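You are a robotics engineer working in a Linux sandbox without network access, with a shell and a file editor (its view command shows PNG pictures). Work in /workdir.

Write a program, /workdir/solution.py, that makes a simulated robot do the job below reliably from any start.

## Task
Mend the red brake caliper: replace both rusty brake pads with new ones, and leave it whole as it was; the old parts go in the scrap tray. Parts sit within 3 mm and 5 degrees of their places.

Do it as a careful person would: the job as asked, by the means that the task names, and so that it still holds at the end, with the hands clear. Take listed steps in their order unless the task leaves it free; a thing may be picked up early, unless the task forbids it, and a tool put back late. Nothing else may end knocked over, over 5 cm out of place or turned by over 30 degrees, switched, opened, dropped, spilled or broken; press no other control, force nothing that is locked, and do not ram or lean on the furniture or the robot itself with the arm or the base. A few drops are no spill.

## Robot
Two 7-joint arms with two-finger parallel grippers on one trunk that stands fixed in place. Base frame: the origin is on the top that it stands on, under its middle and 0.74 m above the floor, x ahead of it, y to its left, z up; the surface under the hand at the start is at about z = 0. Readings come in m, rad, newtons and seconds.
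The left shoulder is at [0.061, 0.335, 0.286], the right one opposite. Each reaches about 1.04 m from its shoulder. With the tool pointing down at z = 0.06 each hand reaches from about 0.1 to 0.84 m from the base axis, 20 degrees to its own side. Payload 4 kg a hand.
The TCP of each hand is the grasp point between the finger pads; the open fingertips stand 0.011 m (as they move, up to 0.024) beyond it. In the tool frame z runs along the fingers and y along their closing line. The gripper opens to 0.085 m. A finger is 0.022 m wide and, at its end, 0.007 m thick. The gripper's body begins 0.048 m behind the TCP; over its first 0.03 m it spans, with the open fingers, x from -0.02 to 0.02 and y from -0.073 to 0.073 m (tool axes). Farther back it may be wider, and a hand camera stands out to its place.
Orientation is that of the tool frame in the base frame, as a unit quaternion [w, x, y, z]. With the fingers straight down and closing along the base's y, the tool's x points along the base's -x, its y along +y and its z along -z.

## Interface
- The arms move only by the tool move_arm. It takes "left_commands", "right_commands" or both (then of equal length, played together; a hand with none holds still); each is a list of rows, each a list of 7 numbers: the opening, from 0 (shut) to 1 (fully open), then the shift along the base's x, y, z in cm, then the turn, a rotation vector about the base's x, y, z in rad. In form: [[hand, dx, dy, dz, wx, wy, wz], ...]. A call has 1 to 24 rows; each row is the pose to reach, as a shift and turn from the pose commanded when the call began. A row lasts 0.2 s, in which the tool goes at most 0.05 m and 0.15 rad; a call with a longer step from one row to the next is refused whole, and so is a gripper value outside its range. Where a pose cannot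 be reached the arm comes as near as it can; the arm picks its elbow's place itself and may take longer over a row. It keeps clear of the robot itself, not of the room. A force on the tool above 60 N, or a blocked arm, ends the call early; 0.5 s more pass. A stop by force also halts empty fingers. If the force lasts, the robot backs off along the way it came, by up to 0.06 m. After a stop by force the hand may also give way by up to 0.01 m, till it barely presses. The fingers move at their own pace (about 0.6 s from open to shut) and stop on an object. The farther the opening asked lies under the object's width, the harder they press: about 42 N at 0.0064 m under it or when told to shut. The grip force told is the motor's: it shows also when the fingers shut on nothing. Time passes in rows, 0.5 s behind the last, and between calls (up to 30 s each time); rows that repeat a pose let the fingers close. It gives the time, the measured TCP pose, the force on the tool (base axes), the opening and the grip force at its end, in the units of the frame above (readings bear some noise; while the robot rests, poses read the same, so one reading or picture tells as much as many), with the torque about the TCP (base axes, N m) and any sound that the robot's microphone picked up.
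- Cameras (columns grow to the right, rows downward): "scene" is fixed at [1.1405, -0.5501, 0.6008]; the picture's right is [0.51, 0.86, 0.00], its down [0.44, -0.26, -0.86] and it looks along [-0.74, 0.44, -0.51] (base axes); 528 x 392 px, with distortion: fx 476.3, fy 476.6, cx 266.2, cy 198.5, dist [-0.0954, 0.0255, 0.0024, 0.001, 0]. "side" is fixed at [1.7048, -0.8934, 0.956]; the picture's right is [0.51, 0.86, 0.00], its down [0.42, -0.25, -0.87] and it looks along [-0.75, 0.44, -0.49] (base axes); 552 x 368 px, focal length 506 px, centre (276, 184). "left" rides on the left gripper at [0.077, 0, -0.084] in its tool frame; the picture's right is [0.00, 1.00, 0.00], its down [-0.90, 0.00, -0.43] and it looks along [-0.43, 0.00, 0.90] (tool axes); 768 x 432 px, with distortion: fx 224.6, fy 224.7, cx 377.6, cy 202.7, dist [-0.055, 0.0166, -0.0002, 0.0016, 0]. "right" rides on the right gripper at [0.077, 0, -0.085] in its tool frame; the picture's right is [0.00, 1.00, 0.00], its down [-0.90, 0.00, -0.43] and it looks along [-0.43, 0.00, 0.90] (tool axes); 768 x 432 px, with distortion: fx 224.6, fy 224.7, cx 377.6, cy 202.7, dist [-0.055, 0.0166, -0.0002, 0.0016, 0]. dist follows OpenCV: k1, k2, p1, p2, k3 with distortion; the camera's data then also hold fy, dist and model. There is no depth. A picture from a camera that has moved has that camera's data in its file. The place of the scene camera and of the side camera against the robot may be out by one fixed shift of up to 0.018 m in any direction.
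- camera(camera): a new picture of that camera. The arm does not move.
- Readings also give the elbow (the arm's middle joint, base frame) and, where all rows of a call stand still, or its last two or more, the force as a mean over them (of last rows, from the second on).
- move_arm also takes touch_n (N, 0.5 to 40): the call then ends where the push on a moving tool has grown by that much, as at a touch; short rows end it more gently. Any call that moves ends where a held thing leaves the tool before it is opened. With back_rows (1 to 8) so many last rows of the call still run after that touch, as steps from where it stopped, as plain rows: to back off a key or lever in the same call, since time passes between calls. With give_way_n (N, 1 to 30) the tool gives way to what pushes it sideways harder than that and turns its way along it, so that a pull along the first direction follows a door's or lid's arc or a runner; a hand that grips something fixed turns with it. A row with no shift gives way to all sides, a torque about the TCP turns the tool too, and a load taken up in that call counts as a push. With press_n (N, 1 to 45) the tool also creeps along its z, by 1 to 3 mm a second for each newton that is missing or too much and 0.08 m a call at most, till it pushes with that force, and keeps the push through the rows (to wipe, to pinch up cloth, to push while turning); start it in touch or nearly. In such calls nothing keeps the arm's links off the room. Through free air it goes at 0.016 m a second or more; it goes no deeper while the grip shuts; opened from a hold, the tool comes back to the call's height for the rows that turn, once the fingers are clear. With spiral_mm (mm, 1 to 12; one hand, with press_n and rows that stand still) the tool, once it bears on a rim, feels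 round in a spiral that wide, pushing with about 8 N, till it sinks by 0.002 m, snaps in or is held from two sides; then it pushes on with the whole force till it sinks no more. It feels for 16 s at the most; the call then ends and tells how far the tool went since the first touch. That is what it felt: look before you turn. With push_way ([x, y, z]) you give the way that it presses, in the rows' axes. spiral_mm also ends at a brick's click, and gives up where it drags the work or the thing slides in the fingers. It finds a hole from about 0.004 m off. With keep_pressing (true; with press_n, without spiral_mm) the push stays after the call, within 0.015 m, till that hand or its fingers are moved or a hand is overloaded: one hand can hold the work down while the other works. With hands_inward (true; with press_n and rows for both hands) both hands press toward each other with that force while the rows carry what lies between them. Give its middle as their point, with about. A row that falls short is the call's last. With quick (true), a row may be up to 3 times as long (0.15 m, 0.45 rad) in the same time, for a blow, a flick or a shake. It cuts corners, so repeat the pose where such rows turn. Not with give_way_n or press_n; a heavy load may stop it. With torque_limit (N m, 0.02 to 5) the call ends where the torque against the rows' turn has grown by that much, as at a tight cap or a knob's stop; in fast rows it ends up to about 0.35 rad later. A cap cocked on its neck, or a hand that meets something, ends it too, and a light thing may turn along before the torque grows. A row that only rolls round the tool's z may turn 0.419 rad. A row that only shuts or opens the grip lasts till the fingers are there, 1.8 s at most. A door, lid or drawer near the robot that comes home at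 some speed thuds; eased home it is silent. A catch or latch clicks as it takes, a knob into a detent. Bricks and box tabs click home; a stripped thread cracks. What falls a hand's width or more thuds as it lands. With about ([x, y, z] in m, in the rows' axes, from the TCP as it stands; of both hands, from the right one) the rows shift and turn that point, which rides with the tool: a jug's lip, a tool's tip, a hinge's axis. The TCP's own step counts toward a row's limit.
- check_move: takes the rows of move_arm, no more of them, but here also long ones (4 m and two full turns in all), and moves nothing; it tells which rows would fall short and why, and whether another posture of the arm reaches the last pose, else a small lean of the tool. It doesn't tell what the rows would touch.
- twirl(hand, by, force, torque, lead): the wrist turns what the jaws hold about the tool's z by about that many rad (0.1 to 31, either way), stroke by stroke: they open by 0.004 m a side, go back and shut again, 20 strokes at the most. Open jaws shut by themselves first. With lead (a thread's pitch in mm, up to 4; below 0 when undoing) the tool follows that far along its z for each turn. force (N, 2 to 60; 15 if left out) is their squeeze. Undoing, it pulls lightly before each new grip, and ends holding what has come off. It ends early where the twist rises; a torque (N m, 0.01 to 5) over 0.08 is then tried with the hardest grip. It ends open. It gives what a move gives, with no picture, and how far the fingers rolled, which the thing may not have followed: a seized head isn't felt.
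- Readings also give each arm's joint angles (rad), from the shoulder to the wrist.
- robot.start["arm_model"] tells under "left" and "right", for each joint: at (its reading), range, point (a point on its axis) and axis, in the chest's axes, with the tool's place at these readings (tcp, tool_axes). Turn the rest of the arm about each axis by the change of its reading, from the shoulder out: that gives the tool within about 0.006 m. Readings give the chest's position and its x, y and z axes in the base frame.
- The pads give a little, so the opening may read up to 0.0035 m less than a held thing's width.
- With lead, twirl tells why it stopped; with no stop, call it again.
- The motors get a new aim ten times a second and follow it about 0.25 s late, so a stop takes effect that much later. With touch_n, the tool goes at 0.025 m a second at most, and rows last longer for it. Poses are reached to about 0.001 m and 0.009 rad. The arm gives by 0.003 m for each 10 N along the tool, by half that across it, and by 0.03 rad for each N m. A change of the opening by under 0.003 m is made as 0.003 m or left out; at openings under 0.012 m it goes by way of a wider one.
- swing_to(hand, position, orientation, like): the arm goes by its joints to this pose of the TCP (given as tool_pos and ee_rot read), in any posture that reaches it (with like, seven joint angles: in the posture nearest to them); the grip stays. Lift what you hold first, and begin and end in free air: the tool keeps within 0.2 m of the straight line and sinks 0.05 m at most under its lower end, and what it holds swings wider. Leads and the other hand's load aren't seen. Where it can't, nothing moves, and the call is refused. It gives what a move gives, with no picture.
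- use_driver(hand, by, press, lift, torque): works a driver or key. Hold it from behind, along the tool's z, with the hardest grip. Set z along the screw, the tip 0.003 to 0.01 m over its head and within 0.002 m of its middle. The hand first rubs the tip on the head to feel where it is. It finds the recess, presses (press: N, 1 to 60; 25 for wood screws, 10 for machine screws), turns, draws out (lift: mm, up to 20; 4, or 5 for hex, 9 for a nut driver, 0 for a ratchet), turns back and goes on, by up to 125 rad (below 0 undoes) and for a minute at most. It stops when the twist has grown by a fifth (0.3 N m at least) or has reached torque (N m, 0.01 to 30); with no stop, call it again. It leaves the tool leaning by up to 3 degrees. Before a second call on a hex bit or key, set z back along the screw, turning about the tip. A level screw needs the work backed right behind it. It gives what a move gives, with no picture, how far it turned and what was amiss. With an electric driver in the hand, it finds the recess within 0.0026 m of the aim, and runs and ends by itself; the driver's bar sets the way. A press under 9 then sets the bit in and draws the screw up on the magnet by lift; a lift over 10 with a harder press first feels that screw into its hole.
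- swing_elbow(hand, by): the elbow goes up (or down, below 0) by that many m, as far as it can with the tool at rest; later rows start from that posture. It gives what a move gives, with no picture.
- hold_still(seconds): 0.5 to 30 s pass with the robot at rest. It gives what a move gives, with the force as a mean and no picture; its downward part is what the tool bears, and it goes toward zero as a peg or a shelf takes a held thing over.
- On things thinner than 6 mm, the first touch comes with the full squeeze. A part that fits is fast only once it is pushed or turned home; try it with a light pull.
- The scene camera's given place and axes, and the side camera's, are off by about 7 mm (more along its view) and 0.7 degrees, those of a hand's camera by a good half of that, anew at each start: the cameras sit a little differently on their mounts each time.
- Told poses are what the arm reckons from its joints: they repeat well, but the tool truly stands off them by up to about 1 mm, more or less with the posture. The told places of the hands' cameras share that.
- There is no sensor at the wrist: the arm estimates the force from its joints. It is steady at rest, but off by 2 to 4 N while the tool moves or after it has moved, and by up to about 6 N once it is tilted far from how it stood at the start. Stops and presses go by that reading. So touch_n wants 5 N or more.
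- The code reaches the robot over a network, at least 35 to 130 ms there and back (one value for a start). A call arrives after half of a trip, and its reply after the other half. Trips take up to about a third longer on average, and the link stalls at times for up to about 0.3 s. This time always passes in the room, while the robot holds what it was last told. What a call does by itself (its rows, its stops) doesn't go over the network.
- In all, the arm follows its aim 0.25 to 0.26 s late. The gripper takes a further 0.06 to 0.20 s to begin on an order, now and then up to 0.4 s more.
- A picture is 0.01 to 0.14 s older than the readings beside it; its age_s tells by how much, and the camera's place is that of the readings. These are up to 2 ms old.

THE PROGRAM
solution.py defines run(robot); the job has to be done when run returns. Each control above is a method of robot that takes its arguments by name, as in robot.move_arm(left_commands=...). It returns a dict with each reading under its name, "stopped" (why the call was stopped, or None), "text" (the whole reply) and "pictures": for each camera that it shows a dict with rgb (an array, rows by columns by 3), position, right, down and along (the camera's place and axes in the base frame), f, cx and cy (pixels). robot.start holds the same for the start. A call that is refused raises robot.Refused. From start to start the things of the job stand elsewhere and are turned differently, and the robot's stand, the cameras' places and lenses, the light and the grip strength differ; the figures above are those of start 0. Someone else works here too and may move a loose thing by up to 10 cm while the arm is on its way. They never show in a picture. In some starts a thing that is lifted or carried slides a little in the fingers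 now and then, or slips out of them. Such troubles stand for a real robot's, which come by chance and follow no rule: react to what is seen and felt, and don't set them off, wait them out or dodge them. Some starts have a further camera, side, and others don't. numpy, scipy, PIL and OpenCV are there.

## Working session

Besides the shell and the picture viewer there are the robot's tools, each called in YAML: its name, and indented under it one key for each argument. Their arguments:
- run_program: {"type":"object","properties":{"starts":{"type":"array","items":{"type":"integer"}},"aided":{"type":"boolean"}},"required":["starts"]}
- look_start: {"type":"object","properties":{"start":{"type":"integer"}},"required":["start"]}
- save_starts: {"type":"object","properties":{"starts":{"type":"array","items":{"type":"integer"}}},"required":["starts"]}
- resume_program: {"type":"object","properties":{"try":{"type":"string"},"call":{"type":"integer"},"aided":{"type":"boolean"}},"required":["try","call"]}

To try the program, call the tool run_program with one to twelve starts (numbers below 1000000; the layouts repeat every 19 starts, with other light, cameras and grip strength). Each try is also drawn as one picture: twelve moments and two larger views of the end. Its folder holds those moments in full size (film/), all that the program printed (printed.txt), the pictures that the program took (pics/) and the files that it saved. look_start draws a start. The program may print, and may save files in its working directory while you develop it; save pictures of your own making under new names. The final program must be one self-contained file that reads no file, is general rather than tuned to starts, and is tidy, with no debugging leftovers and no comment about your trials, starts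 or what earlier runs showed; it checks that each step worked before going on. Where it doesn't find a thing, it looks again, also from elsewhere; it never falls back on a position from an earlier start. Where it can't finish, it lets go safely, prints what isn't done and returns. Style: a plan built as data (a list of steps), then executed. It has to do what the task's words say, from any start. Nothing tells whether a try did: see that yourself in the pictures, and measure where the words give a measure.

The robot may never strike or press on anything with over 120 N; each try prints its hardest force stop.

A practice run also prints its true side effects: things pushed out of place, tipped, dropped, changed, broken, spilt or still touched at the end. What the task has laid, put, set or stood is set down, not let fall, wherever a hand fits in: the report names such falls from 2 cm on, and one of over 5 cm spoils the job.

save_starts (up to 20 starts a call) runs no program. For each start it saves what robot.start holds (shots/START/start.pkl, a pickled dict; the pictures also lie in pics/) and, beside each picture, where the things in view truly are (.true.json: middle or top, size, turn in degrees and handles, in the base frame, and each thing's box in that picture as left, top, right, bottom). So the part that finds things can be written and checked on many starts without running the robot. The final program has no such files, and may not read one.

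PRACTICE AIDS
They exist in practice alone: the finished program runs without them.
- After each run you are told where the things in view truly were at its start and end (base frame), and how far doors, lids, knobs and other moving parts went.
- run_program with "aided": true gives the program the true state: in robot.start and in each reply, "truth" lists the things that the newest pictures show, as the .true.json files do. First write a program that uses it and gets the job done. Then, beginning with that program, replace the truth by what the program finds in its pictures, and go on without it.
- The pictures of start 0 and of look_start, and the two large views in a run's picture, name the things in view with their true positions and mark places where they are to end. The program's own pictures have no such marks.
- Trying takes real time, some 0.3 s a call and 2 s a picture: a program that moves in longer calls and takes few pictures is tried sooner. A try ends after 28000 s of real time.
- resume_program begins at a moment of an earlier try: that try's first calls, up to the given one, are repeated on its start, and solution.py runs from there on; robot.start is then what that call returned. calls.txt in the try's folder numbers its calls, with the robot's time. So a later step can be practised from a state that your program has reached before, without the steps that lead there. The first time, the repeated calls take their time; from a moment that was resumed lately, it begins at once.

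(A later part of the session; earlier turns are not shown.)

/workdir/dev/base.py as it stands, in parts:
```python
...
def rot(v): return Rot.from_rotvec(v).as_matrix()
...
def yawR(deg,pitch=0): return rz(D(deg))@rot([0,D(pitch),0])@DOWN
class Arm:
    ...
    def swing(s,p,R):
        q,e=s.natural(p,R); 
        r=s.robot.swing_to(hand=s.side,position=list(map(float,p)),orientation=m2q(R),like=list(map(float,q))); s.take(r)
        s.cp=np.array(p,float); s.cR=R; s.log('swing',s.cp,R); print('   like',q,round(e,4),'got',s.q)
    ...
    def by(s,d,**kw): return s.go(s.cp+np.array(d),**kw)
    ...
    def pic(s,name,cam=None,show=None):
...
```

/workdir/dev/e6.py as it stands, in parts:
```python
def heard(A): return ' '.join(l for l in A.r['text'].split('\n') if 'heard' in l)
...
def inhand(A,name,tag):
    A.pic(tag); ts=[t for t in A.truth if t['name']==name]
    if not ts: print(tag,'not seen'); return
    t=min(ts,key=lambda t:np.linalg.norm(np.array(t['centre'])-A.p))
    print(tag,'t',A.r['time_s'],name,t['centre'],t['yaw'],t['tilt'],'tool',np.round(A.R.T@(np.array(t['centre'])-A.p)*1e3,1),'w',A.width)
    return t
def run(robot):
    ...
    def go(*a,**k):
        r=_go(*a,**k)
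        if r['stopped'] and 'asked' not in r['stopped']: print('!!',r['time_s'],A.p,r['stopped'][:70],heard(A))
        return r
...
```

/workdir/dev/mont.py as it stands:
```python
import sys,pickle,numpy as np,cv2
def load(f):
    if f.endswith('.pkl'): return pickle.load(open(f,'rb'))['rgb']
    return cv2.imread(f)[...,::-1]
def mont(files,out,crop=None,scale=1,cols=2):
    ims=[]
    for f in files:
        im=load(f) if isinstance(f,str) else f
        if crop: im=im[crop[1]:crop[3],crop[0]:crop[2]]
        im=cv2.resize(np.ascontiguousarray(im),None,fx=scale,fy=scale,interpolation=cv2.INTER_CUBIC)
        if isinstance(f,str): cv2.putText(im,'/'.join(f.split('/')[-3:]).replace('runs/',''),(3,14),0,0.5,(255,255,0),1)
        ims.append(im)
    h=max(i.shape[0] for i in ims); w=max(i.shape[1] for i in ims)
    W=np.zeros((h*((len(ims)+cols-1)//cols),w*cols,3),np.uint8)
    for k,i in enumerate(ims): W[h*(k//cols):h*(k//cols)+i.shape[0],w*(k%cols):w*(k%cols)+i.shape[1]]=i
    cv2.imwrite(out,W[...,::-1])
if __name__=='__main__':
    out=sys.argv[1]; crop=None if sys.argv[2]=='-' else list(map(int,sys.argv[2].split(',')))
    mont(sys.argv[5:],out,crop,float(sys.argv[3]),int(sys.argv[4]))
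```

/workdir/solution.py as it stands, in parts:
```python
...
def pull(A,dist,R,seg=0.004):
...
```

run_program:
  starts: [0,2]
  aided: true

```text
start 0: the program ran to its end; ended at 90 s after 73 calls; force stops 0; side effects: none; picture: runs/009_start0/film.png
truly, at the start (base frame, m): new brake pad middle [0.198, -0.155, 0.036], turned 0.0 degrees; new brake pad middle [0.262, -0.155, 0.036], turned 0.0 degrees; cross spring middle [0.47, -0.135, 0.095], turned 0.0 degrees; pad pin middle [0.472, -0.162, 0.096], turned -92.0 degrees; pad pin middle [0.472, -0.108, 0.096], turned -92.0 degrees; pin clip middle [0.429, -0.135, 0.106], turned 0.0 degrees; rusty brake pad middle [0.448, -0.135, 0.072], turned 0.0 degrees; rusty brake pad middle [0.492, -0.135, 0.072], turned 180.0 degrees; scrap top [0.729, -0.093, 0.004], turned -26.0 degrees; leaflet middle [0.569, 0.152, 0.133], turned -4.0 degrees; scrap tray middle [0.729, -0.093, 0.015], turned -26.0 degrees
truly, at the end (base frame, m): new brake pad middle [0.198, -0.155, 0.036], turned 0.0 degrees; new brake pad middle [0.262, -0.155, 0.036], turned 0.0 degrees; cross spring middle [0.47, -0.135, 0.095], turned 0.0 degrees; pad pin middle [0.542, -0.162, 0.096], turned -131.0 degrees; pad pin middle [0.551, -0.108, 0.096], turned 93.0 degrees; pin clip middle [0.428, -0.288, 0.003], turned -112.0 degrees; rusty brake pad middle [0.448, -0.135, 0.072], turned 0.0 degrees; rusty brake pad middle [0.492, -0.135, 0.072], turned 180.0 degrees; scrap top [0.729, -0.093, 0.004], turned -26.0 degrees; scrap tray middle [0.729, -0.093, 0.015], turned -26.0 degrees; leaflet middle [0.569, 0.152, 0.133], turned -4.0 degrees
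0.1 -0.3] rot [ 2. -0.  0.] c [-0.1  0.2] w [  7. -21.  -7.] f [-12.6  -4.5   0.9] m [0.11 0.21 0.14] 0.0109 
    s  17.8 lag  7.2 e [-0.1 -0.1] rot [ 2. -0.  2.] c [-0.2  0.4] w [  6. -21.  -7.] f [-14.   -2.5   1. ] m [-0.14  0.01  0.18] 0.0109 
    s  22.1 lag  6.9 e [ 0.1 -0.2] rot [ 2. -0.  2.] c [-0.1  0.5] w [  4. -21.  -8.] f [-15.2  -3.3   1.6] m [-0.13 -0.1   0.12] 0.0109 
    s  27.1 lag  5.9 e [ 0.4 -0.2] rot [-2. -2.  0.] c [-0.2  0.6] w [  3. -21. -10.] f [-12.3  -2.    0.2] m [-0.06  0.12  0.16] 0.0109 
    s  30.6 lag  6.4 e [ 0.1 -0.2] rot [-2.  0.  0.] c [-0.5  0.8] w [  4. -20. -10.] f [-14.3  -3.3   0.2] m [0.1  0.02 0.04] 0.0109 
    s  34.6 lag  6.4 e [ 0.1 -0.5] rot [-2. -2.  0.] c [-0.6  0.9] w [  6. -20. -10.] f [-13.7  -1.6  -0.3] m [-0.04  0.07  0.01] 0.0109 
    s  37.8 lag  7.2 e [ 0.2 -0.2] rot [ 4.  2. -2.] c [-0.6  1.3] w [  7. -18. -10.] f [-14.7  -0.4  -1.7] m [-0.3   0.02  0.13] 0.0109 
    s  42.9 lag  6.1 e [ 0.1 -0.2] rot [ 6. -2. -2.] c [-0.8  1.4] w [  4. -20.  -8.] f [-12.5   1.4  -2.1] m [-0.41  0.05  0.07] 0.0109 
    s  46.1 lag  6.9 e [0.5 0. ] rot [ 4. -4.  4.] c [-0.8  1.5] w [ -0. -18.  -7.] f [-12.6  -1.2  -2. ] m [0.   0.12 0.09] 0.0109 
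    s  50.7 lag  6.3 e [ 0.4 -0.2] rot [-6.  2.  0.] c [-1.2  1.5] w [ -3. -15. -10.] f [-13.5  -1.8  -1. ] m [ 0.   -0.16  0.06] 0.0109 
    s  55.2 lag  5.8 e [ 0.2 -0.6] rot [-6.  4. -2.] c [-1.5  1.7] w [  1. -17. -10.] f [-13.9  -0.6  -1.1] m [-0.1  -0.16  0.07] 0.0109 
    s  58.8 lag  6.2 e [ 0.4 -0.4] rot [0. 0. 0.] c [-1.6  2.1] w [  6. -20.  -8.] f [-13.8   0.   -0.5] m [-0.25 -0.2   0.04] 0.0109 
    s  62.9 lag  6.1 e [ 0.2 -0.1] rot [ 2. -0.  0.] c [-1.9  2.4] w [  6. -20.  -8.] f [-15.8   0.6  -1.3] m [-0.24 -0.35  0.14] 0.0109 
    s  66.2 lag  6.8 e [0.  0.1] rot [0. 0. 0.] c [-2.   2.5] w [  4. -20.  -8.] f [-13.   -0.6  -1.1] m [-0.06  0.    0.1 ] 0.0109 
    s  70.2 lag  6.8 e [-0.3  0. ] rot [2. 2. 0.] c [-2.   2.4] w [  4. -20.  -8.] f [-14.7  -0.7  -0.8] m [-0.01 -0.19  0.02] 0.0109 
    s  74.5 lag  6.5 e [ 0.1 -0.2] rot [2. 2. 0.] c [-1.8  2.4] w [  3. -21.  -8.] f [-13.5  -0.6  -1.2] m [0.04 0.02 0.03] 0.0109 
    s  79.3 lag  5.7 e [-0.2  0.7] rot [-0. -4. -4.] c [-1.9  2.5] w [  1. -22.  -8.] f [-12.7   1.   -1.8] m [-0.2  -0.08 -0.02] 0.0109 
q01 t 87.1 pad pin [0.551, -0.108, 0.096] 91.0 90 tool [50.7 -0.7 16.8] w 0.0109
   T q11 pad pin [0.542, -0.162, 0.096] -131.0 91 [0.09, 0.102]
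   T q11 pad pin [0.551, -0.108, 0.096] 93.0 90 [0.09, 0.102]

start 2: the program ran to its end; ended at 61 s after 42 calls; force stops 0; side effects: none; picture: runs/009_start2/film.png
truly, at the start (base frame, m): new brake pad middle [0.198, -0.155, 0.036], turned 0.0 degrees; new brake pad middle [0.262, -0.155, 0.036], turned 0.0 degrees; cross spring middle [0.47, -0.135, 0.095], turned 0.0 degrees; pad pin middle [0.472, -0.162, 0.096], turned -92.0 degrees; pad pin middle [0.472, -0.108, 0.096], turned -92.0 degrees; pin clip middle [0.429, -0.135, 0.106], turned 0.0 degrees; rusty brake pad middle [0.448, -0.135, 0.072], turned 0.0 degrees; rusty brake pad middle [0.492, -0.135, 0.072], turned 180.0 degrees; scrap top [0.692, -0.103, 0.004], turned 31.0 degrees; leaflet middle [0.515, 0.155, 0.133], turned -9.0 degrees
truly, at the end (base frame, m): new brake pad middle [0.198, -0.155, 0.036], turned 0.0 degrees; new brake pad middle [0.262, -0.155, 0.036], turned 0.0 degrees; cross spring middle [0.47, -0.135, 0.095], turned 0.0 degrees; pad pin middle [0.477, -0.162, 0.096], turned 89.0 degrees; pad pin middle [0.472, -0.108, 0.096], turned 75.0 degrees; pin clip middle [0.428, -0.287, 0.003], turned -110.0 degrees; rusty brake pad middle [0.448, -0.135, 0.072], turned 0.0 degrees; rusty brake pad middle [0.492, -0.135, 0.072], turned 180.0 degrees; scrap top [0.692, -0.103, 0.004], turned 31.0 degrees; scrap tray middle [0.692, -0.103, 0.015], turned 31.0 degrees; leaflet middle [0.515, 0.155, 0.133], turned -9.0 degrees
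swing [ 0.4  -0.28  0.34] err [-0.3 -0.2  0.1] rot [ 3.  3. -0.] f [1.2 0.3 0.5] m [ 0.06  0.17 -0.17] w 0.0853 0.0  8.7 
   like [ 0.1344  0.0813 -0.0089  1.6676  0.0007  1.3925  1.4274] 0.0 got [0.164, 0.082, 0.028, 1.667, -0.005, 1.396, 1.436]
grip 28.0
c1 t 24.8 pin clip [0.428, -0.287, 0.03] -70.0 90 tool [ 4.  -0.1 25.9] w 0.02
    s   0.3 lag  4.7 e [ 0.1 -0.1] rot [-2. 10.  2.] c [0. 0.] w [0. 0. 0.] f [-9.5 -1.1  3.3] m [-0.03  0.06 -0.02] 0.0109 
    s   1.7 lag  7.3 e [ 0.1 -0.7] rot [ 4. 12.  8.] c [-0.1  0.1] w [ 1. -7. -1.] f [-13.6  -1.    3.5] m [-0.04  0.22 -0.06] 0.0109 
    s   6.6 lag  6.4 e [ 0.2 -1.4] rot [-2.  6. -0.] c [-0.1  0.6] w [ -1. -15.  -7.] f [-14.8   0.7   1.5] m [-0.23  0.19  0.  ] 0.0109 
    s   9.8 lag  7.2 e [ 0.2 -1.6] rot [-2. -2.  4.] c [-0.3  1.5] w [ -0. -20.  -7.] f [-12.8   1.7  -2.2] m [-0.33  0.02 -0.02] 0.0109 
    s  12.1 lag  8.9 e [ 0.1 -1.1] rot [2. 2. 2.] c [-0.4  2.7] w [  1. -18. -10.] f [-15.4   0.6  -2.4] m [-0.29  0.02  0.03] 0.0109 
!! 45.0 [ 0.5478 -0.1629  0.1162] stopped in row 2 (right hand): the held thing left the tool; the comma 
    s  24.9 lag  0.1 e [-0.7  2.9] rot [  6. -20.  -4.] c [-0.5  3.4] w [ -0. -20. -11.] f [ 0.  -0.8 -0.1] m [ 0.1  -0.02 -0.11] 0.0 
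q00 t 45.8 pad pin [0.477, -0.162, 0.096] 89.0 90 tool [70.5  0.1 16.4] w 0.0
   T q10 pad pin [0.477, -0.162, 0.096] 89.0 90 [0.09, 0.101]
   T q10 pad pin [0.472, -0.108, 0.096] -92.0 90 [0.09, 0.101]
    s   0.2 lag  4.8 e [ 0.1 -0.1] rot [-4. 14.  2.] c [0. 0.] w [0. 0. 0.] f [-10.6  -2.8   0.6] m [-0.01  0.08 -0.04] 0.0109 
    s   2.4 lag  6.6 e [ 0.1 -0.4] rot [-4.  8.  0.] c [-0.1  0.1] w [  3. -10.  -1.] f [-14.9  -3.2   1.4] m [ 0.02  0.02 -0.08] 0.0109 
    s   5.8 lag  7.2 e [ 0.  -1.1] rot [-4.  8.  2.] c [-0.1  0.4] w [  6. -15.  -1.] f [-15.9  -2.7   0.7] m [-0.01 -0.08 -0.03] 0.0109 
    s   9.8 lag  7.2 e [ 0.1 -1. ] rot [ 4. -2.  0.] c [-0.1  1.1] w [  8. -21.  -3.] f [-16.1  -1.1  -1.6] m [-0.15 -0.03  0.04] 0.0109 
!! 57.5 [ 0.5435 -0.1075  0.1143] stopped in row 2 (right hand): the held thing left the tool; the comma 
    s  20.8 lag  0.2 e [0.7 1.7] rot [  6. -20.  -6.] c [-0.2  1.8] w [  6. -20.  -3.] f [-1.   0.3 -0.6] m [-0.02  0.08  0.07] 0.0 
q01 t 58.3 pad pin [0.472, -0.108, 0.096] 75.0 90 tool [71.7 -0.4 17.1] w 0.0
   T q11 pad pin [0.477, -0.162, 0.096] 89.0 90 [0.09, 0.101]
   T q11 pad pin [0.472, -0.108, 0.096] 75.0 90 [0.09, 0.101]
```

```bash
cd /workdir; cut -c1-200 runs/009_start0/printed.txt | head -28; python3 - <<'E'
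s=open('dev/e6.py').read()
head=s.split('def run(robot):')[0]
body='''def run(robot):
    A=Arm(robot,'right'); L=Arm(robot,'left'); Q=dict(quiet=True)
    L.go([0.35,0.2,0.42],**Q)
    A.go([0.4,-0.3,0.36],**Q); A.swing([0.40,-0.28,0.34],yawR(-90))
    y=-0.1625
    for pitch,x,dep in ((0,0.0,17),(0,0,10),(0,0,3),(0,0.004,3)):
        R=yawR(0,pitch); g=np.array([0.523+x,y,0.096])-R[:,2]*dep*1e-3
        A.go(g+[0,0,0.05],R,grip=0.3,**Q); A.go(g,touch_n=10,**Q); A.go(grip=0,hold=2,**Q); f0=A.f.copy(); p0=A.p.copy(); o=[]
        for i in range(12):
            A.by([0.002,0,0],**Q); o.append('%.1f/%.0f'%((A.p-p0)[0]*1e3,(A.f-f0)[0]))
            if A.r['stopped'] or (A.p-p0)[0]>0.007: break
        print(pitch,x,dep,A.ff,A.width,' '.join(o))
        A.go(g,grip=0.3,**Q); A.by([0,0,0.05],**Q)
'''
open('dev/e9.py','w').write(head+body)
E
cat dev/base.py dev/kin.py dev/e9.py > solution.py
```

```text
swing [ 0.4  -0.28  0.34] err [ 0.1 -0.2 -0.7] rot [-1.  1. -3.] f [-1.9 -1.2  4.2] m [ 0.07 -0.37  0.02] w 0.0851 0.1  9.2 
   like [ 0.1341  0.0815 -0.0089  1.667   0.0007  1.393   1.4278] 0.0 got [0.178, 0.082, 0.038, 1.669, -0.002, 1.393, 1.429]
grip 42.2
c1 t 24.9 pin clip [0.428, -0.287, 0.03] -64.0 90 tool [ 3.4 -0.4 25.8] w 0.02
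    s   0.2 lag  4.8 e [ 0.  -0.1] rot [-2.  8.  2.] c [0. 0.] w [0. 0. 0.] f [-7.4 -0.4  1.5] m [-0.01  0.13 -0.05] 0.0109 
    s   2.9 lag  6.1 e [0.4 0.1] rot [-2. 16.  4.] c [0.  0.1] w [ 1. -6. -1.] f [-9.1 -2.1  1. ] m [ 0.18  0.41 -0.06] 0.0109 
    s   5.3 lag  7.7 e [ 0.4 -0.1] rot [-2.  4. -2.] c [-0.3  0. ] w [  3. -17.  -4.] f [-12.4  -3.2   4.6] m [ 0.3   0.32 -0.11] 0.0109 
    s  10.5 lag  6.5 e [ 0.  -0.2] rot [ 0.  2. -2.] c [-0.6  0.1] w [  4. -20.  -3.] f [-12.3  -3.    4.2] m [ 0.27  0.09 -0.04] 0.0109 
    s  14.4 lag  6.6 e [0.1 0.1] rot [ 0.  0. -2.] c [-0.6  0.2] w [  4. -21.  -1.] f [-12.7  -0.9   2.5] m [ 0.11 -0.05 -0.09] 0.0109 
    s  18.3 lag  6.7 e [0.3 0.1] rot [ 6. -4.  2.] c [-0.6  0.1] w [  4. -21.   0.] f [-13.5  -1.3   5. ] m [ 0.08 -0.02 -0.19] 0.0109 
    s  22.3 lag  6.7 e [ 0.2 -0.4] rot [-6.  0.  6.] c [-0.8  0.1] w [ -0. -18.  -1.] f [-12.1   0.2   4.5] m [ 0.01  0.2  -0.2 ] 0.0109 
    s  27.6 lag  5.4 e [ 0.  -0.5] rot [ 4. -0.  0.] c [-1.   0.4] w [  4. -18.  -6.] f [-10.1  -1.5   2.4] m [ 0.1   0.17 -0.09] 0.0109 
    s  30.8 lag  6.2 e [-0.4 -0.6] rot [ 2.  2. -4.] c [-1.   0.7] w [  1. -18.  -6.] f [-10.   -2.    1.3] m [ 0.1   0.22 -0.1 ] 0.0109 
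    s  35.2 lag  5.8 e [-0.2 -0.2] rot [-4. -6. -2.] c [-0.7  1.1] w [ -0. -20.  -3.] f [-9.6  1.  -0.2] m [-0.36  0.07 -0.19] 0.0109 
    s  38.6 lag  6.4 e [-0.3 -0.5] rot [-2.  2.  2.] c [-0.6  1.3] w [  3. -15.  -1.] f [-11.2   1.4  -0.5] m [-0.25  0.01 -0.2 ] 0.0109 
    s  43.2 lag  5.8 e [-0.3 -0.3] rot [-2. -2.  0.] c [-0.4  1.6] w [  4. -17.  -3.] f [-9.9 -1.4 -2.1] m [ 0.13  0.04 -0.23] 0.0109 
    s  47.0 lag  6.0 e [-0.2 -0.1] rot [-2. -2.  2.] c [-0.1  1.8] w [  6. -15.  -3.] f [-12.7  -2.4  -2.2] m [ 0.19 -0.23 -0.09] 0.0109 
    s  51.1 lag  5.9 e [-0.5 -0.3] rot [ 6. -0. -2.] c [-0.   1.9] w [  7. -14.  -4.] f [-10.3   0.6  -1.7] m [-0.28  0.15 -0.03] 0.0109 
    s  55.3 lag  5.7 e [-0.1 -0.3] rot [ 6.  2. -2.] c [0.3 2.1] w [  3. -14.  -3.] f [-10.2  -0.1   0.3] m [-0.19  0.2   0.02] 0.0109 
    s  59.4 lag  5.6 e [0.  0.1] rot [0. 0. 2.] c [0.4 2.3] w [ -1. -15.  -1.] f [-12.5   0.1   0.1] m [-0.31 -0.15 -0.03] 0.0109 
    s  62.9 lag  6.1 e [0.4 0.1] rot [0. 0. 2.] c [0.4 2.2] w [ -1. -15.  -3.] f [-11.4  -1.    0.6] m [-0.17  0.03 -0.05] 0.0109 
    s  67.0 lag  6.0 e [0.3 0.1] rot [ 2. -2.  2.] c [0.1 2.2] w [ -1. -15.  -4.] f [-12.3  -0.4   1. ] m [-0.11 -0.11 -0.05] 0.0109 
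    s  70.2 lag  6.8 e [ 0.4 -0.2] rot [-10.   2.  -2.] c [-0.1  2.1] w [ -3. -14.  -6.] f [-11.1  -1.2   1.9] m [-0.05  0.07 -0.04] 0.0109 
    s  70.7 lag 10.3 e [ 1.  -0.9] rot [-2. 12.  6.] c [-0.4  2.2] w [  4. -15.  -4.] f [-18.1  -2.1   2.2] m [ 0.17  0.06 -0.03] 0.0109 
    s  72.1 lag 12.9 e [ 1.2 -1.6] rot [0. 8. 0.] c [-1.1  2.9] w [  6. -24.  -8.] f [-22.4  -1.8   1.8] m [0.09 0.35 0.05] 0.0109 
q00 t 59.7 pad pin [0.542, -0.162, 0.096] -121.0 90 tool [52.4 -0.4 16.4] w 0.0109
   T q10 pad pin [0.542, -0.162, 0.096] -131.0 91 [0.09, 0.102]
   T q10 pad pin [0.472, -0.108, 0.096] -90.0 90 [0.09, 0.101]
```

run_program:
  starts: [2,3,4]

```text
start 2: the program ran to its end; ended at 68 s after 55 calls; force stops 0; side effects: none; picture: runs/010_start2/film.png
truly, at the start (base frame, m): new brake pad middle [0.198, -0.155, 0.036], turned 0.0 degrees; new brake pad middle [0.262, -0.155, 0.036], turned 0.0 degrees; cross spring middle [0.47, -0.135, 0.095], turned 0.0 degrees; pad pin middle [0.472, -0.162, 0.096], turned -92.0 degrees; pad pin middle [0.472, -0.108, 0.096], turned -92.0 degrees; pin clip middle [0.429, -0.135, 0.106], turned 0.0 degrees; rusty brake pad middle [0.448, -0.135, 0.072], turned 0.0 degrees; rusty brake pad middle [0.492, -0.135, 0.072], turned 180.0 degrees; scrap top [0.692, -0.103, 0.004], turned 31.0 degrees; leaflet middle [0.515, 0.155, 0.133], turned -9.0 degrees
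truly, at the end (base frame, m): new brake pad middle [0.198, -0.155, 0.036], turned 0.0 degrees; new brake pad middle [0.262, -0.155, 0.036], turned 0.0 degrees; cross spring middle [0.47, -0.135, 0.095], turned 0.0 degrees; pad pin middle [0.473, -0.162, 0.096], turned -93.0 degrees; pad pin middle [0.472, -0.108, 0.096], turned -92.0 degrees; pin clip middle [0.429, -0.135, 0.106], turned 0.0 degrees; rusty brake pad middle [0.448, -0.135, 0.072], turned 0.0 degrees; rusty brake pad middle [0.492, -0.135, 0.072], turned 180.0 degrees; scrap top [0.692, -0.103, 0.004], turned 31.0 degrees; scrap tray middle [0.692, -0.103, 0.015], turned 31.0 degrees; leaflet middle [0.515, 0.155, 0.133], turned -9.0 degrees
swing [ 0.4  -0.28  0.34] err [-0.1  0.1 -0.2] rot [-1.  1. -0.] f [ 0.6 -0.4  0.7] m [ 0.21  0.06 -0.15] w 0.0853 0.1  8.6 
   like [ 0.1344  0.0813 -0.0089  1.6676  0.0007  1.3925  1.4274] 0.0 got [0.216, 0.08, 0.08, 1.669, -0.005, 1.395, 1.435]
0 0.0 17 27.7 0.0109 0.0/-4 0.1/-7 0.3/-12 0.5/-14 2.9/-15 4.4/-15 6.2/-15 8.1/-15
0 0 10 27.6 0.0109 0.0/-4 0.0/-6 0.1/-11 0.3/-14 2.5/-14 4.3/-14 6.2/-14 8.1/-14
0 0 3 27.9 0.0104 0.0/-4 0.0/-7 0.1/-12 0.4/-14 2.8/-14 4.0/-15 6.2/-14 7.7/-16
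0 0.004 3 28.1 0.0104 0.0/-3 0.1/-7 0.1/-9 0.5/-13 2.2/-14 3.4/-14 5.6/-15 7.8/-15

start 3: the program ran to its end; ended at 64 s after 55 calls; force stops 0; side effects: none; picture: runs/010_start3/film.png
truly, at the start (base frame, m): new brake pad middle [0.198, -0.155, 0.036], turned 0.0 degrees; new brake pad middle [0.262, -0.155, 0.036], turned 0.0 degrees; cross spring middle [0.47, -0.135, 0.095], turned 0.0 degrees; pad pin middle [0.472, -0.162, 0.096], turned -92.0 degrees; pad pin middle [0.472, -0.108, 0.096], turned -92.0 degrees; pin clip middle [0.429, -0.135, 0.106], turned 0.0 degrees; rusty brake pad middle [0.448, -0.135, 0.072], turned 0.0 degrees; rusty brake pad middle [0.492, -0.135, 0.072], turned 180.0 degrees; scrap top [0.68, -0.135, 0.004], turned -20.0 degrees; leaflet middle [0.415, 0.112, 0.133], turned -11.0 degrees
truly, at the end (base frame, m): new brake pad middle [0.198, -0.155, 0.036], turned 0.0 degrees; new brake pad middle [0.262, -0.155, 0.036], turned 0.0 degrees; cross spring middle [0.47, -0.135, 0.095], turned 0.0 degrees; pad pin middle [0.473, -0.162, 0.096], turned 84.0 degrees; pad pin middle [0.472, -0.108, 0.096], turned -92.0 degrees; pin clip middle [0.429, -0.135, 0.106], turned 0.0 degrees; rusty brake pad middle [0.448, -0.135, 0.072], turned 0.0 degrees; rusty brake pad middle [0.492, -0.135, 0.072], turned 180.0 degrees; scrap top [0.68, -0.135, 0.004], turned -20.0 degrees; scrap tray middle [0.68, -0.135, 0.015], turned -20.0 degrees; leaflet middle [0.415, 0.112, 0.133], turned -11.0 degrees
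swing [ 0.4  -0.28  0.34] err [-0.4  0.1 -0.3] rot [-1. -1. -3.] f [ 0.5 -1.   3.1] m [ 0.04  0.   -0.05] w 0.0851 0.0  8.4 
   like [ 0.1344  0.0818 -0.0087  1.6674  0.0008  1.3925  1.4274] 0.0 got [0.185, 0.079, 0.044, 1.67, -0.002, 1.391, 1.429]
0 0.0 17 23.1 0.0108 0.0/-4 0.1/-8 0.2/-11 0.4/-13 1.9/-14 3.9/-15 6.1/-14 7.8/-15
0 0 10 22.6 0.0108 0.0/-5 0.1/-8 0.2/-12 0.9/-14 2.3/-15 4.0/-16 5.8/-16 7.0/-16
0 0 3 22.8 0.0103 0.0/-4 0.0/-7 0.0/-12 0.8/-14 1.8/-15 3.8/-14 5.6/-15 8.1/-14
0 0.004 3 18.5 0.0 0.0/-5 0.1/-7 0.1/-11 0.4/-14 2.0/-13 3.9/-14 6.0/-13 16.2/0

start 4: the program ran to its end; ended at 74 s after 63 calls; force stops 0; side effects: none; picture: runs/010_start4/film.png
truly, at the start (base frame, m): new brake pad middle [0.198, -0.155, 0.036], turned 0.0 degrees; new brake pad middle [0.262, -0.155, 0.036], turned 0.0 degrees; cross spring middle [0.47, -0.135, 0.095], turned 0.0 degrees; pad pin middle [0.472, -0.162, 0.096], turned -92.0 degrees; pad pin middle [0.472, -0.108, 0.096], turned -92.0 degrees; pin clip middle [0.429, -0.135, 0.106], turned 0.0 degrees; rusty brake pad middle [0.448, -0.135, 0.072], turned 0.0 degrees; rusty brake pad middle [0.492, -0.135, 0.072], turned 180.0 degrees; scrap top [0.699, -0.152, 0.004], turned 28.0 degrees; leaflet middle [0.419, 0.154, 0.133], turned 17.0 degrees; scrap tray middle [0.699, -0.152, 0.015], turned 28.0 degrees
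truly, at the end (base frame, m): new brake pad middle [0.198, -0.155, 0.036], turned 0.0 degrees; new brake pad middle [0.262, -0.155, 0.036], turned 0.0 degrees; cross spring middle [0.47, -0.135, 0.095], turned 0.0 degrees; pad pin middle [0.473, -0.162, 0.096], turned 93.0 degrees; pad pin middle [0.472, -0.108, 0.096], turned -92.0 degrees; pin clip middle [0.429, -0.135, 0.106], turned 0.0 degrees; rusty brake pad middle [0.448, -0.135, 0.072], turned 0.0 degrees; rusty brake pad middle [0.492, -0.135, 0.072], turned 180.0 degrees; scrap top [0.699, -0.152, 0.004], turned 28.0 degrees; scrap tray middle [0.699, -0.152, 0.015], turned 28.0 degrees; leaflet middle [0.419, 0.154, 0.133], turned 17.0 degrees
swing [ 0.4  -0.28  0.34] err [-0.4 -0.5  0.2] rot [-3. -0. -0.] f [ 1.2  1.3 -0.3] m [-0.17  0.17  0.11] w 0.0851 0.1  8.6 
   like [ 0.1339  0.0823 -0.0091  1.6666  0.0007  1.3927  1.428 ] 0.0 got [0.075, 0.082, -0.075, 1.665, 0.009, 1.393, 1.419]
0 0.0 17 40.9 0.0108 0.0/-4 0.1/-8 0.2/-11 1.1/-12 1.6/-15 1.7/-20 2.4/-22 3.4/-23 5.5/-23 7.5/-23
0 0 10 41.0 0.0104 0.1/-4 0.1/-8 0.2/-12 0.3/-15 0.4/-19 0.5/-20 1.7/-21 3.4/-21 5.7/-21 7.3/-21
0 0 3 40.9 0.0104 0.0/-4 0.0/-8 0.0/-12 0.1/-15 0.2/-19 0.4/-21 1.8/-21 4.0/-22 6.1/-22 8.2/-21
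0 0.004 3 40.6 0.0104 0.0/-4 0.0/-8 0.0/-12 0.1/-15 0.2/-18 0.3/-21 1.7/-22 4.3/-22 4.8/-24 7.4/-23
```

```bash
cd /workdir; python3 - <<'E'
s=open('dev/e6.py').read()
head=s.split('def run(robot):')[0]
body='''def pull(A,dist,R,seg=0.006,maxlag=0.016,fix=(1,1,1)):
    p0=A.p.copy(); c0=A.cp.copy(); R0=A.R.copy(); u=np.array([np.sign(dist),0,0.]); f0=A.f.copy(); c=np.zeros(3); w=np.zeros(3); ahead=0; s=0; o=[]; stuck=0
    for it in range(60):
        lag=ahead-s
        if s>abs(dist)-0.0005: break
        if lag>maxlag-0.002:
            for d in ([0,0,-1.5],[0,0,1.5],[0,1.5,0],[0,-1.5,0],[0,0,-3],[0,0,3],[0,3,0],[0,-3,0]):
                A.go(c0+u*ahead+c+np.array(d)*1e-3,quiet=True); s3=(A.p-p0)@u
                o.append('w%s:%.1f/%.0fN'%(d[1:],s3*1e3,(A.f-f0)@u))
                if s3>s+0.0015: break
            else: break
            s=s3; lag=ahead-s
        ahead=s+min(maxlag,lag+min(seg,abs(dist)-s))
        A.go(c0+u*ahead+c,rot(w)@R,step=0.004,quiet=True,touch_n=30)
        e=A.p-p0; s=e@u; e-=u*s; er=Rot.from_matrix(A.R@R0.T).as_rotvec()
        o.append('%.0f/%.0f/%.0fN%s'%(s*1e3,(ahead-s)*1e3,(A.f-f0)@u,heard(A)))
        if A.r['stopped']: break
        c-=0.7*e*fix; w-=0.7*er
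    A.go(c0+u*s,R,quiet=True); print('   ',' '.join(o),'w',A.width)
def pins(A,tag):
    A.pic(tag); ts=sorted([t for t in A.truth if t['name']=='pad pin'],key=lambda t:t['centre'][1]); print(tag,[(round((t['centre'][0]-0.472)*1e3),t['centre'][2],t['tilt']) for t in ts]); return [t['centre'][0]-0.472 for t in ts]
def run(robot):
    A=Arm(robot,'right'); L=Arm(robot,'left'); Q=dict(quiet=True)
    _go=A.go
    def go(*a,**k):
        r=_go(*a,**k)
        if r['stopped'] and 'asked' not in r['stopped']: print('!!',r['time_s'],A.p,r['stopped'][:70],heard(A))
        return r
    A.go=go
    L.go([0.35,0.2,0.42],**Q)
    A.go([0.4,-0.3,0.36],**Q); A.log=lambda *a:0; A.swing([0.40,-0.28,0.34],yawR(-90))
    R1=yawR(0,-30); tab=np.array([0.4285,-0.135,0.114]); g1=tab-R1[:,2]*0.019
    A.go(g1+[0,0,0.06],R1,grip=0.4,**Q); A.go(g1,**Q); A.go(grip=0,**Q); print('grip',A.ff)
    A.by([0,0,0.03],step=0.004,touch_n=30,**Q); print(heard(A)); A.go([0.40,-0.28,0.18],yawR(-90,-30),**Q)
    R2=yawR(-110,60); A.go([0.42,-0.31,0.1],R2,**Q); A.go([0.42,-0.31,0.04],**Q); inhand(A,'pin clip','c1')
    A.by([0,0,-0.03],step=0.002,touch_n=5,**Q); A.go(grip=0.4,**Q); A.by([0,0,0.16],**Q); A.go([0.4,-0.2,0.2],yawR(-30),**Q)
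    Y=(-0.1625,-0.1075)
    for y in Y:
        A.go([0.405,y+0.0035,0.15],yawR(0),grip=0,**Q); A.go([0.405,y+0.0035,0.117],**Q); pull(A,0.0145,yawR(0),seg=0.005); A.by([-0.005,0,0],**Q); A.by([0,0,0.035],**Q)
    A.go([0.52,-0.135,0.16],grip=0.3,**Q); E=pins(A,'p0')
    for k,y in enumerate(Y):
        x=0.47+0.04675+E[k]; A.go([x,y,0.15],yawR(-90),grip=0.0185/0.085,**Q); A.go([x,y,0.128],**Q); A.go([x,y,0.118],step=0.001,touch_n=5,**Q); z=A.p[2]; A.go(grip=0,**Q); print('  hook z %.4f w'%z,A.width); A.pic(f'h{k}')
        pull(A,0.026-E[k],yawR(-90),fix=(1,1,0)); A.go(grip=0.3,**Q); A.by([0,0,0.03],**Q)
    A.go([0.52,-0.135,0.16],yawR(0),**Q); E=pins(A,'p1')
    for k,y in enumerate(Y):
        if E[k]<0.023: continue
        x=0.47+0.0395+E[k]-0.0125; A.go([x,y,0.15],grip=0.3,**Q); A.go([x,y,0.114],touch_n=8,**Q); A.go(grip=0,**Q); print('  shaft w',A.width); A.pic(f'f{k}')
        pull(A,0.0785-E[k]+0.0015,yawR(0),seg=0.01); A.go(grip=0.3,**Q); A.by([0,0,0.04],**Q)
    A.go([0.56,-0.135,0.16],**Q); E=pins(A,'p2')
    for k,y in enumerate(Y):
        x=0.47+0.054+E[k]+0.011+0.003; A.go([x,y+0.002,0.15],grip=0,**Q); A.go([x,y+0.002,0.114],**Q); pull(A,-(E[k]+0.003),yawR(0),seg=0.01); A.by([0.005,0,0],**Q); A.by([0,0,0.04],**Q)
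    A.go([0.52,-0.135,0.16],grip=0.3,**Q); E=pins(A,'p3')
'''
open('dev/e10.py','w').write(head+body)
E
cat dev/base.py dev/kin.py dev/e10.py > solution.py
```

```text
(no output)
```

run_program:
  starts: [2,3,0]
  aided: true

```text
start 2: the program ran to its end; ended at 114 s after 90 calls; force stops 0; side effects: none; picture: runs/011_start2/film.png
truly, at the start (base frame, m): new brake pad middle [0.198, -0.155, 0.036], turned 0.0 degrees; new brake pad middle [0.262, -0.155, 0.036], turned 0.0 degrees; cross spring middle [0.47, -0.135, 0.095], turned 0.0 degrees; pad pin middle [0.472, -0.162, 0.096], turned -92.0 degrees; pad pin middle [0.472, -0.108, 0.096], turned -92.0 degrees; pin clip middle [0.429, -0.135, 0.106], turned 0.0 degrees; rusty brake pad middle [0.448, -0.135, 0.072], turned 0.0 degrees; rusty brake pad middle [0.492, -0.135, 0.072], turned 180.0 degrees; scrap top [0.692, -0.103, 0.004], turned 31.0 degrees; leaflet middle [0.515, 0.155, 0.133], turned -9.0 degrees
truly, at the end (base frame, m): new brake pad middle [0.198, -0.155, 0.036], turned 0.0 degrees; new brake pad middle [0.262, -0.155, 0.036], turned 0.0 degrees; cross spring middle [0.47, -0.135, 0.095], turned 0.0 degrees; pad pin middle [0.472, -0.162, 0.096], turned -103.0 degrees; pad pin middle [0.472, -0.108, 0.096], turned -58.0 degrees; pin clip middle [0.428, -0.287, 0.003], turned -110.0 degrees; rusty brake pad middle [0.448, -0.135, 0.072], turned 0.0 degrees; rusty brake pad middle [0.492, -0.135, 0.072], turned 180.0 degrees; scrap top [0.692, -0.103, 0.004], turned 31.0 degrees; scrap tray middle [0.692, -0.103, 0.015], turned 31.0 degrees; leaflet middle [0.515, 0.155, 0.133], turned -9.0 degrees
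   like [ 0.1344  0.0813 -0.0089  1.6676  0.0007  1.3925  1.4274] 0.0 got [0.164, 0.082, 0.028, 1.667, -0.005, 1.396, 1.436]
grip 28.0
heard: pop
c1 t 24.8 pin clip [0.428, -0.287, 0.03] -70.0 90 tool [ 4.  -0.1 25.9] w 0.02
    4/1/-2N 4/6/-12N 7/8/-15N 10/10/-19N 16/9/-16N w 0.0
!! 55.5 [ 0.4169 -0.103   0.1182] stopped in row 1 (right hand): the arm was blocked (hand on something  
    5/0/-2N 5/5/-12N 6/9/-18N 10/10/-20N 11/14/-27N 11/16/-30N w[0, -1.5]:11.9/-46N w[0, 1.5]:12.2/-2N 10/18/-1N w 0.0
p0 [(11, 0.096, 91), (5, 0.096, 90)]
  hook z 0.1231 w 0.0
    5/1/-3N 12/-0/1N 14/1/0N 15/1/1N w 0.0
  hook z 0.1289 w 0.0
    6/-0/-2N 12/-0/-1N 18/-0/-1N 20/0/-1N 21/0/-1N w 0.0
p1 [(11, 0.096, 91), (5, 0.096, 90)]
p2 [(11, 0.096, 91), (5, 0.096, 90)]
    3/7/-13N 12/7/-14N 13/8/-14N 14/8/-14N w 0.0
    3/5/-12N 4/9/-20N 7/10/-22N 8/10/-21N w 0.0
p3 [(0, 0.096, 90), (0, 0.096, 90)]

start 3: the program ran to its end; ended at 132 s after 113 calls; force stops 0; side effects: none; picture: runs/011_start3/film.png
truly, at the start (base frame, m): new brake pad middle [0.198, -0.155, 0.036], turned 0.0 degrees; new brake pad middle [0.262, -0.155, 0.036], turned 0.0 degrees; cross spring middle [0.47, -0.135, 0.095], turned 0.0 degrees; pad pin middle [0.472, -0.162, 0.096], turned -92.0 degrees; pad pin middle [0.472, -0.108, 0.096], turned -92.0 degrees; pin clip middle [0.429, -0.135, 0.106], turned 0.0 degrees; rusty brake pad middle [0.448, -0.135, 0.072], turned 0.0 degrees; rusty brake pad middle [0.492, -0.135, 0.072], turned 180.0 degrees; scrap top [0.68, -0.135, 0.004], turned -20.0 degrees; leaflet middle [0.415, 0.112, 0.133], turned -11.0 degrees
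truly, at the end (base frame, m): new brake pad middle [0.198, -0.155, 0.036], turned 0.0 degrees; new brake pad middle [0.262, -0.155, 0.036], turned 0.0 degrees; cross spring middle [0.472, -0.135, 0.095], turned -2.0 degrees; pad pin middle [0.472, -0.162, 0.096], turned -39.0 degrees; pad pin middle [0.547, -0.112, 0.041], turned 174.0 degrees; pin clip middle [0.43, -0.287, 0.003], turned -113.0 degrees; rusty brake pad middle [0.451, -0.135, 0.072], turned -3.0 degrees; rusty brake pad middle [0.492, -0.135, 0.072], turned 180.0 degrees; scrap top [0.68, -0.135, 0.004], turned -20.0 degrees; scrap tray middle [0.68, -0.135, 0.015], turned -20.0 degrees; leaflet middle [0.415, 0.112, 0.133], turned -11.0 degrees
   like [ 0.1344  0.0818 -0.0087  1.6674  0.0008  1.3925  1.4274] 0.0 got [0.187, 0.082, 0.049, 1.667, -0.003, 1.395, 1.431]
grip 23.1
heard: pop
c1 t 24.3 pin clip [0.429, -0.287, 0.032] -120.0 90 tool [ 5.   0.3 25. ] w 0.02
!! 43.0 [ 0.4156 -0.1578  0.1166] stopped in row 1 (right hand): the arm was blocked (hand on something  
    3/2/-3N 4/6/-11N 7/8/-16N 9/11/-22N 9/16/-30N w[0, -1.5]:10.2/-45N w[0, 1.5]:10.8/-2N 9/18/-4N w 0.0
    4/1/-3N 7/3/-7N 9/6/-12N 10/10/-20N 10/15/-27N w[0, -1.5]:10.8/-41N w[0, 1.5]:10.8/-41N w[1.5, 0]:10.8/-41N w[-1.5, 0]:10.8/-41N w[0, -3]:10.7/-41N w[0, 3]:10.7/-42N w[3, 0]:10.7/-42N w[-3, 0]:10.7/-40N w 0.0
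p0 [(5, 0.096, 90), (11, 0.096, 91)]
  hook z 0.1282 w 0.0
    5/1/-1N 11/1/-1N 17/1/-2N 21/1/-1N w 0.0
  hook z 0.1221 w 0.0143
!! 86.1 [ 0.5451 -0.1075  0.1229] stopped in row 2 (right hand): the held thing left the tool; the comma 
    2/4/-7N 8/4/-9N 19/-1/0N w 0.0
p1 [(5, 0.096, 90), (23, 0.096, 91)]
  shaft w 0.0059
    5/5/-8N 15/5/-8N 26/4/-8N 35/5/-8N 46/4/-6N 47/13/-20N 60/3/-7N w 0.0059
p2 [(5, 0.096, 90), (75, 0.041, 137)]
    3/5/-8N 4/9/-16N 7/10/-17N 8/10/-15N w 0.0
    10/-0/-1N 20/0/0N 30/-0/-1N 40/0/1N 50/-0/-0N 60/-0/-1N 70/0/1N 78/0/-0N w 0.0
p3 [(0, 0.096, 90), (75, 0.041, 137)]

start 0: the program ran to its end; ended at 117 s after 99 calls; force stops 0; side effects: none; picture: runs/011_start0/film.png
truly, at the start (base frame, m): new brake pad middle [0.198, -0.155, 0.036], turned 0.0 degrees; new brake pad middle [0.262, -0.155, 0.036], turned 0.0 degrees; cross spring middle [0.47, -0.135, 0.095], turned 0.0 degrees; pad pin middle [0.472, -0.162, 0.096], turned -92.0 degrees; pad pin middle [0.472, -0.108, 0.096], turned -92.0 degrees; pin clip middle [0.429, -0.135, 0.106], turned 0.0 degrees; rusty brake pad middle [0.448, -0.135, 0.072], turned 0.0 degrees; rusty brake pad middle [0.492, -0.135, 0.072], turned 180.0 degrees; scrap top [0.729, -0.093, 0.004], turned -26.0 degrees; leaflet middle [0.569, 0.152, 0.133], turned -4.0 degrees; scrap tray middle [0.729, -0.093, 0.015], turned -26.0 degrees
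truly, at the end (base frame, m): new brake pad middle [0.198, -0.155, 0.036], turned 0.0 degrees; new brake pad middle [0.262, -0.155, 0.036], turned 0.0 degrees; cross spring middle [0.47, -0.135, 0.095], turned 0.0 degrees; pad pin middle [0.472, -0.162, 0.096], turned 99.0 degrees; pad pin middle [0.472, -0.108, 0.096], turned -55.0 degrees; pin clip middle [0.427, -0.287, 0.003], turned -107.0 degrees; rusty brake pad middle [0.448, -0.135, 0.072], turned 0.0 degrees; rusty brake pad middle [0.492, -0.135, 0.072], turned 180.0 degrees; scrap top [0.729, -0.093, 0.004], turned -26.0 degrees; scrap tray middle [0.729, -0.093, 0.015], turned -26.0 degrees; leaflet middle [0.569, 0.152, 0.133], turned -4.0 degrees
   like [ 0.1341  0.0815 -0.0089  1.667   0.0007  1.393   1.4278] 0.0 got [0.194, 0.084, 0.054, 1.665, -0.002, 1.398, 1.433]
grip 42.2
heard: pop
c1 t 25.0 pin clip [0.428, -0.287, 0.031] -161.0 90 tool [ 4.5 -0.5 25.6] w 0.02
    4/1/-4N 5/5/-12N 8/7/-16N 10/10/-21N 10/15/-30N w[0, -1.5]:10.0/-31N w[0, 1.5]:10.0/-30N w[1.5, 0]:10.1/-31N w[-1.5, 0]:10.0/-30N w[0, -3]:9.8/-32N w[0, 3]:11.0/-47N w[3, 0]:11.0/-46N w[-3, 0]:11.0/-48N w 0.0
!! 60.8 [ 0.4159 -0.1042  0.117 ] stopped in row 1 (right hand): the arm was blocked (hand on something  
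    4/1/-5N 4/6/-13N 8/7/-19N 10/10/-24N 10/15/-31N w[0, -1.5]:10.5/-46N w[0, 1.5]:10.6/-45N w[1.5, 0]:11.3/-4N 9/18/-4N w 0.0
p0 [(7, 0.096, 90), (5, 0.096, 90)]
!! 75.4 [ 0.5243 -0.1627  0.1251] stopped in row 1 (right hand): the held thing left the tool; the comma 
  hook z 0.1232 w 0.0
    6/-0/-0N 13/-1/-0N 18/-0/1N 19/-0/1N w 0.0
  hook z 0.1290 w 0.0
    7/-1/-4N 12/-0/-3N 18/-0/-5N 21/-0/-4N w 0.0
p1 [(7, 0.096, 91), (5, 0.096, 90)]
p2 [(7, 0.096, 91), (5, 0.096, 90)]
    3/7/-14N 9/8/-16N 10/8/-14N w 0.0
    2/6/-10N 5/9/-16N 7/10/-16N 7/11/-18N 7/11/-18N 7/12/-19N 8/12/-20N w 0.0
p3 [(0, 0.096, 90), (0, 0.096, 90)]
```

```bash
cd /workdir; sed -n 14,30p runs/011_start2/calls.txt | cut -c1-150; sed -i 's/>0.015:/>0.03:/' dev/base.py; python3 dev/mont.py /tmp/a.png 280,160,480,340 3 3 runs/011_start2/h0.pkl runs/011_start3/h1.pkl runs/011_start3/f1.pkl runs/011_start2/p0.pkl runs/004_start0/p3.pkl runs/004_start0/p5.pkl
```

```text
14 31.1 s move_arm
15 34.7 s move_arm
16 36.3 s move_arm
17 37.4 s move_arm
18 38.5 s move_arm
19 39.5 s move_arm
20 40.5 s move_arm
21 41.5 s move_arm
22 42.6 s move_arm
23 43.4 s move_arm
24 44.2 s move_arm
25 45.3 s move_arm
26 46.3 s move_arm
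27 47.4 s move_arm
28 48.4 s move_arm
29 49.4 s move_arm
30 50.5 s move_arm
```

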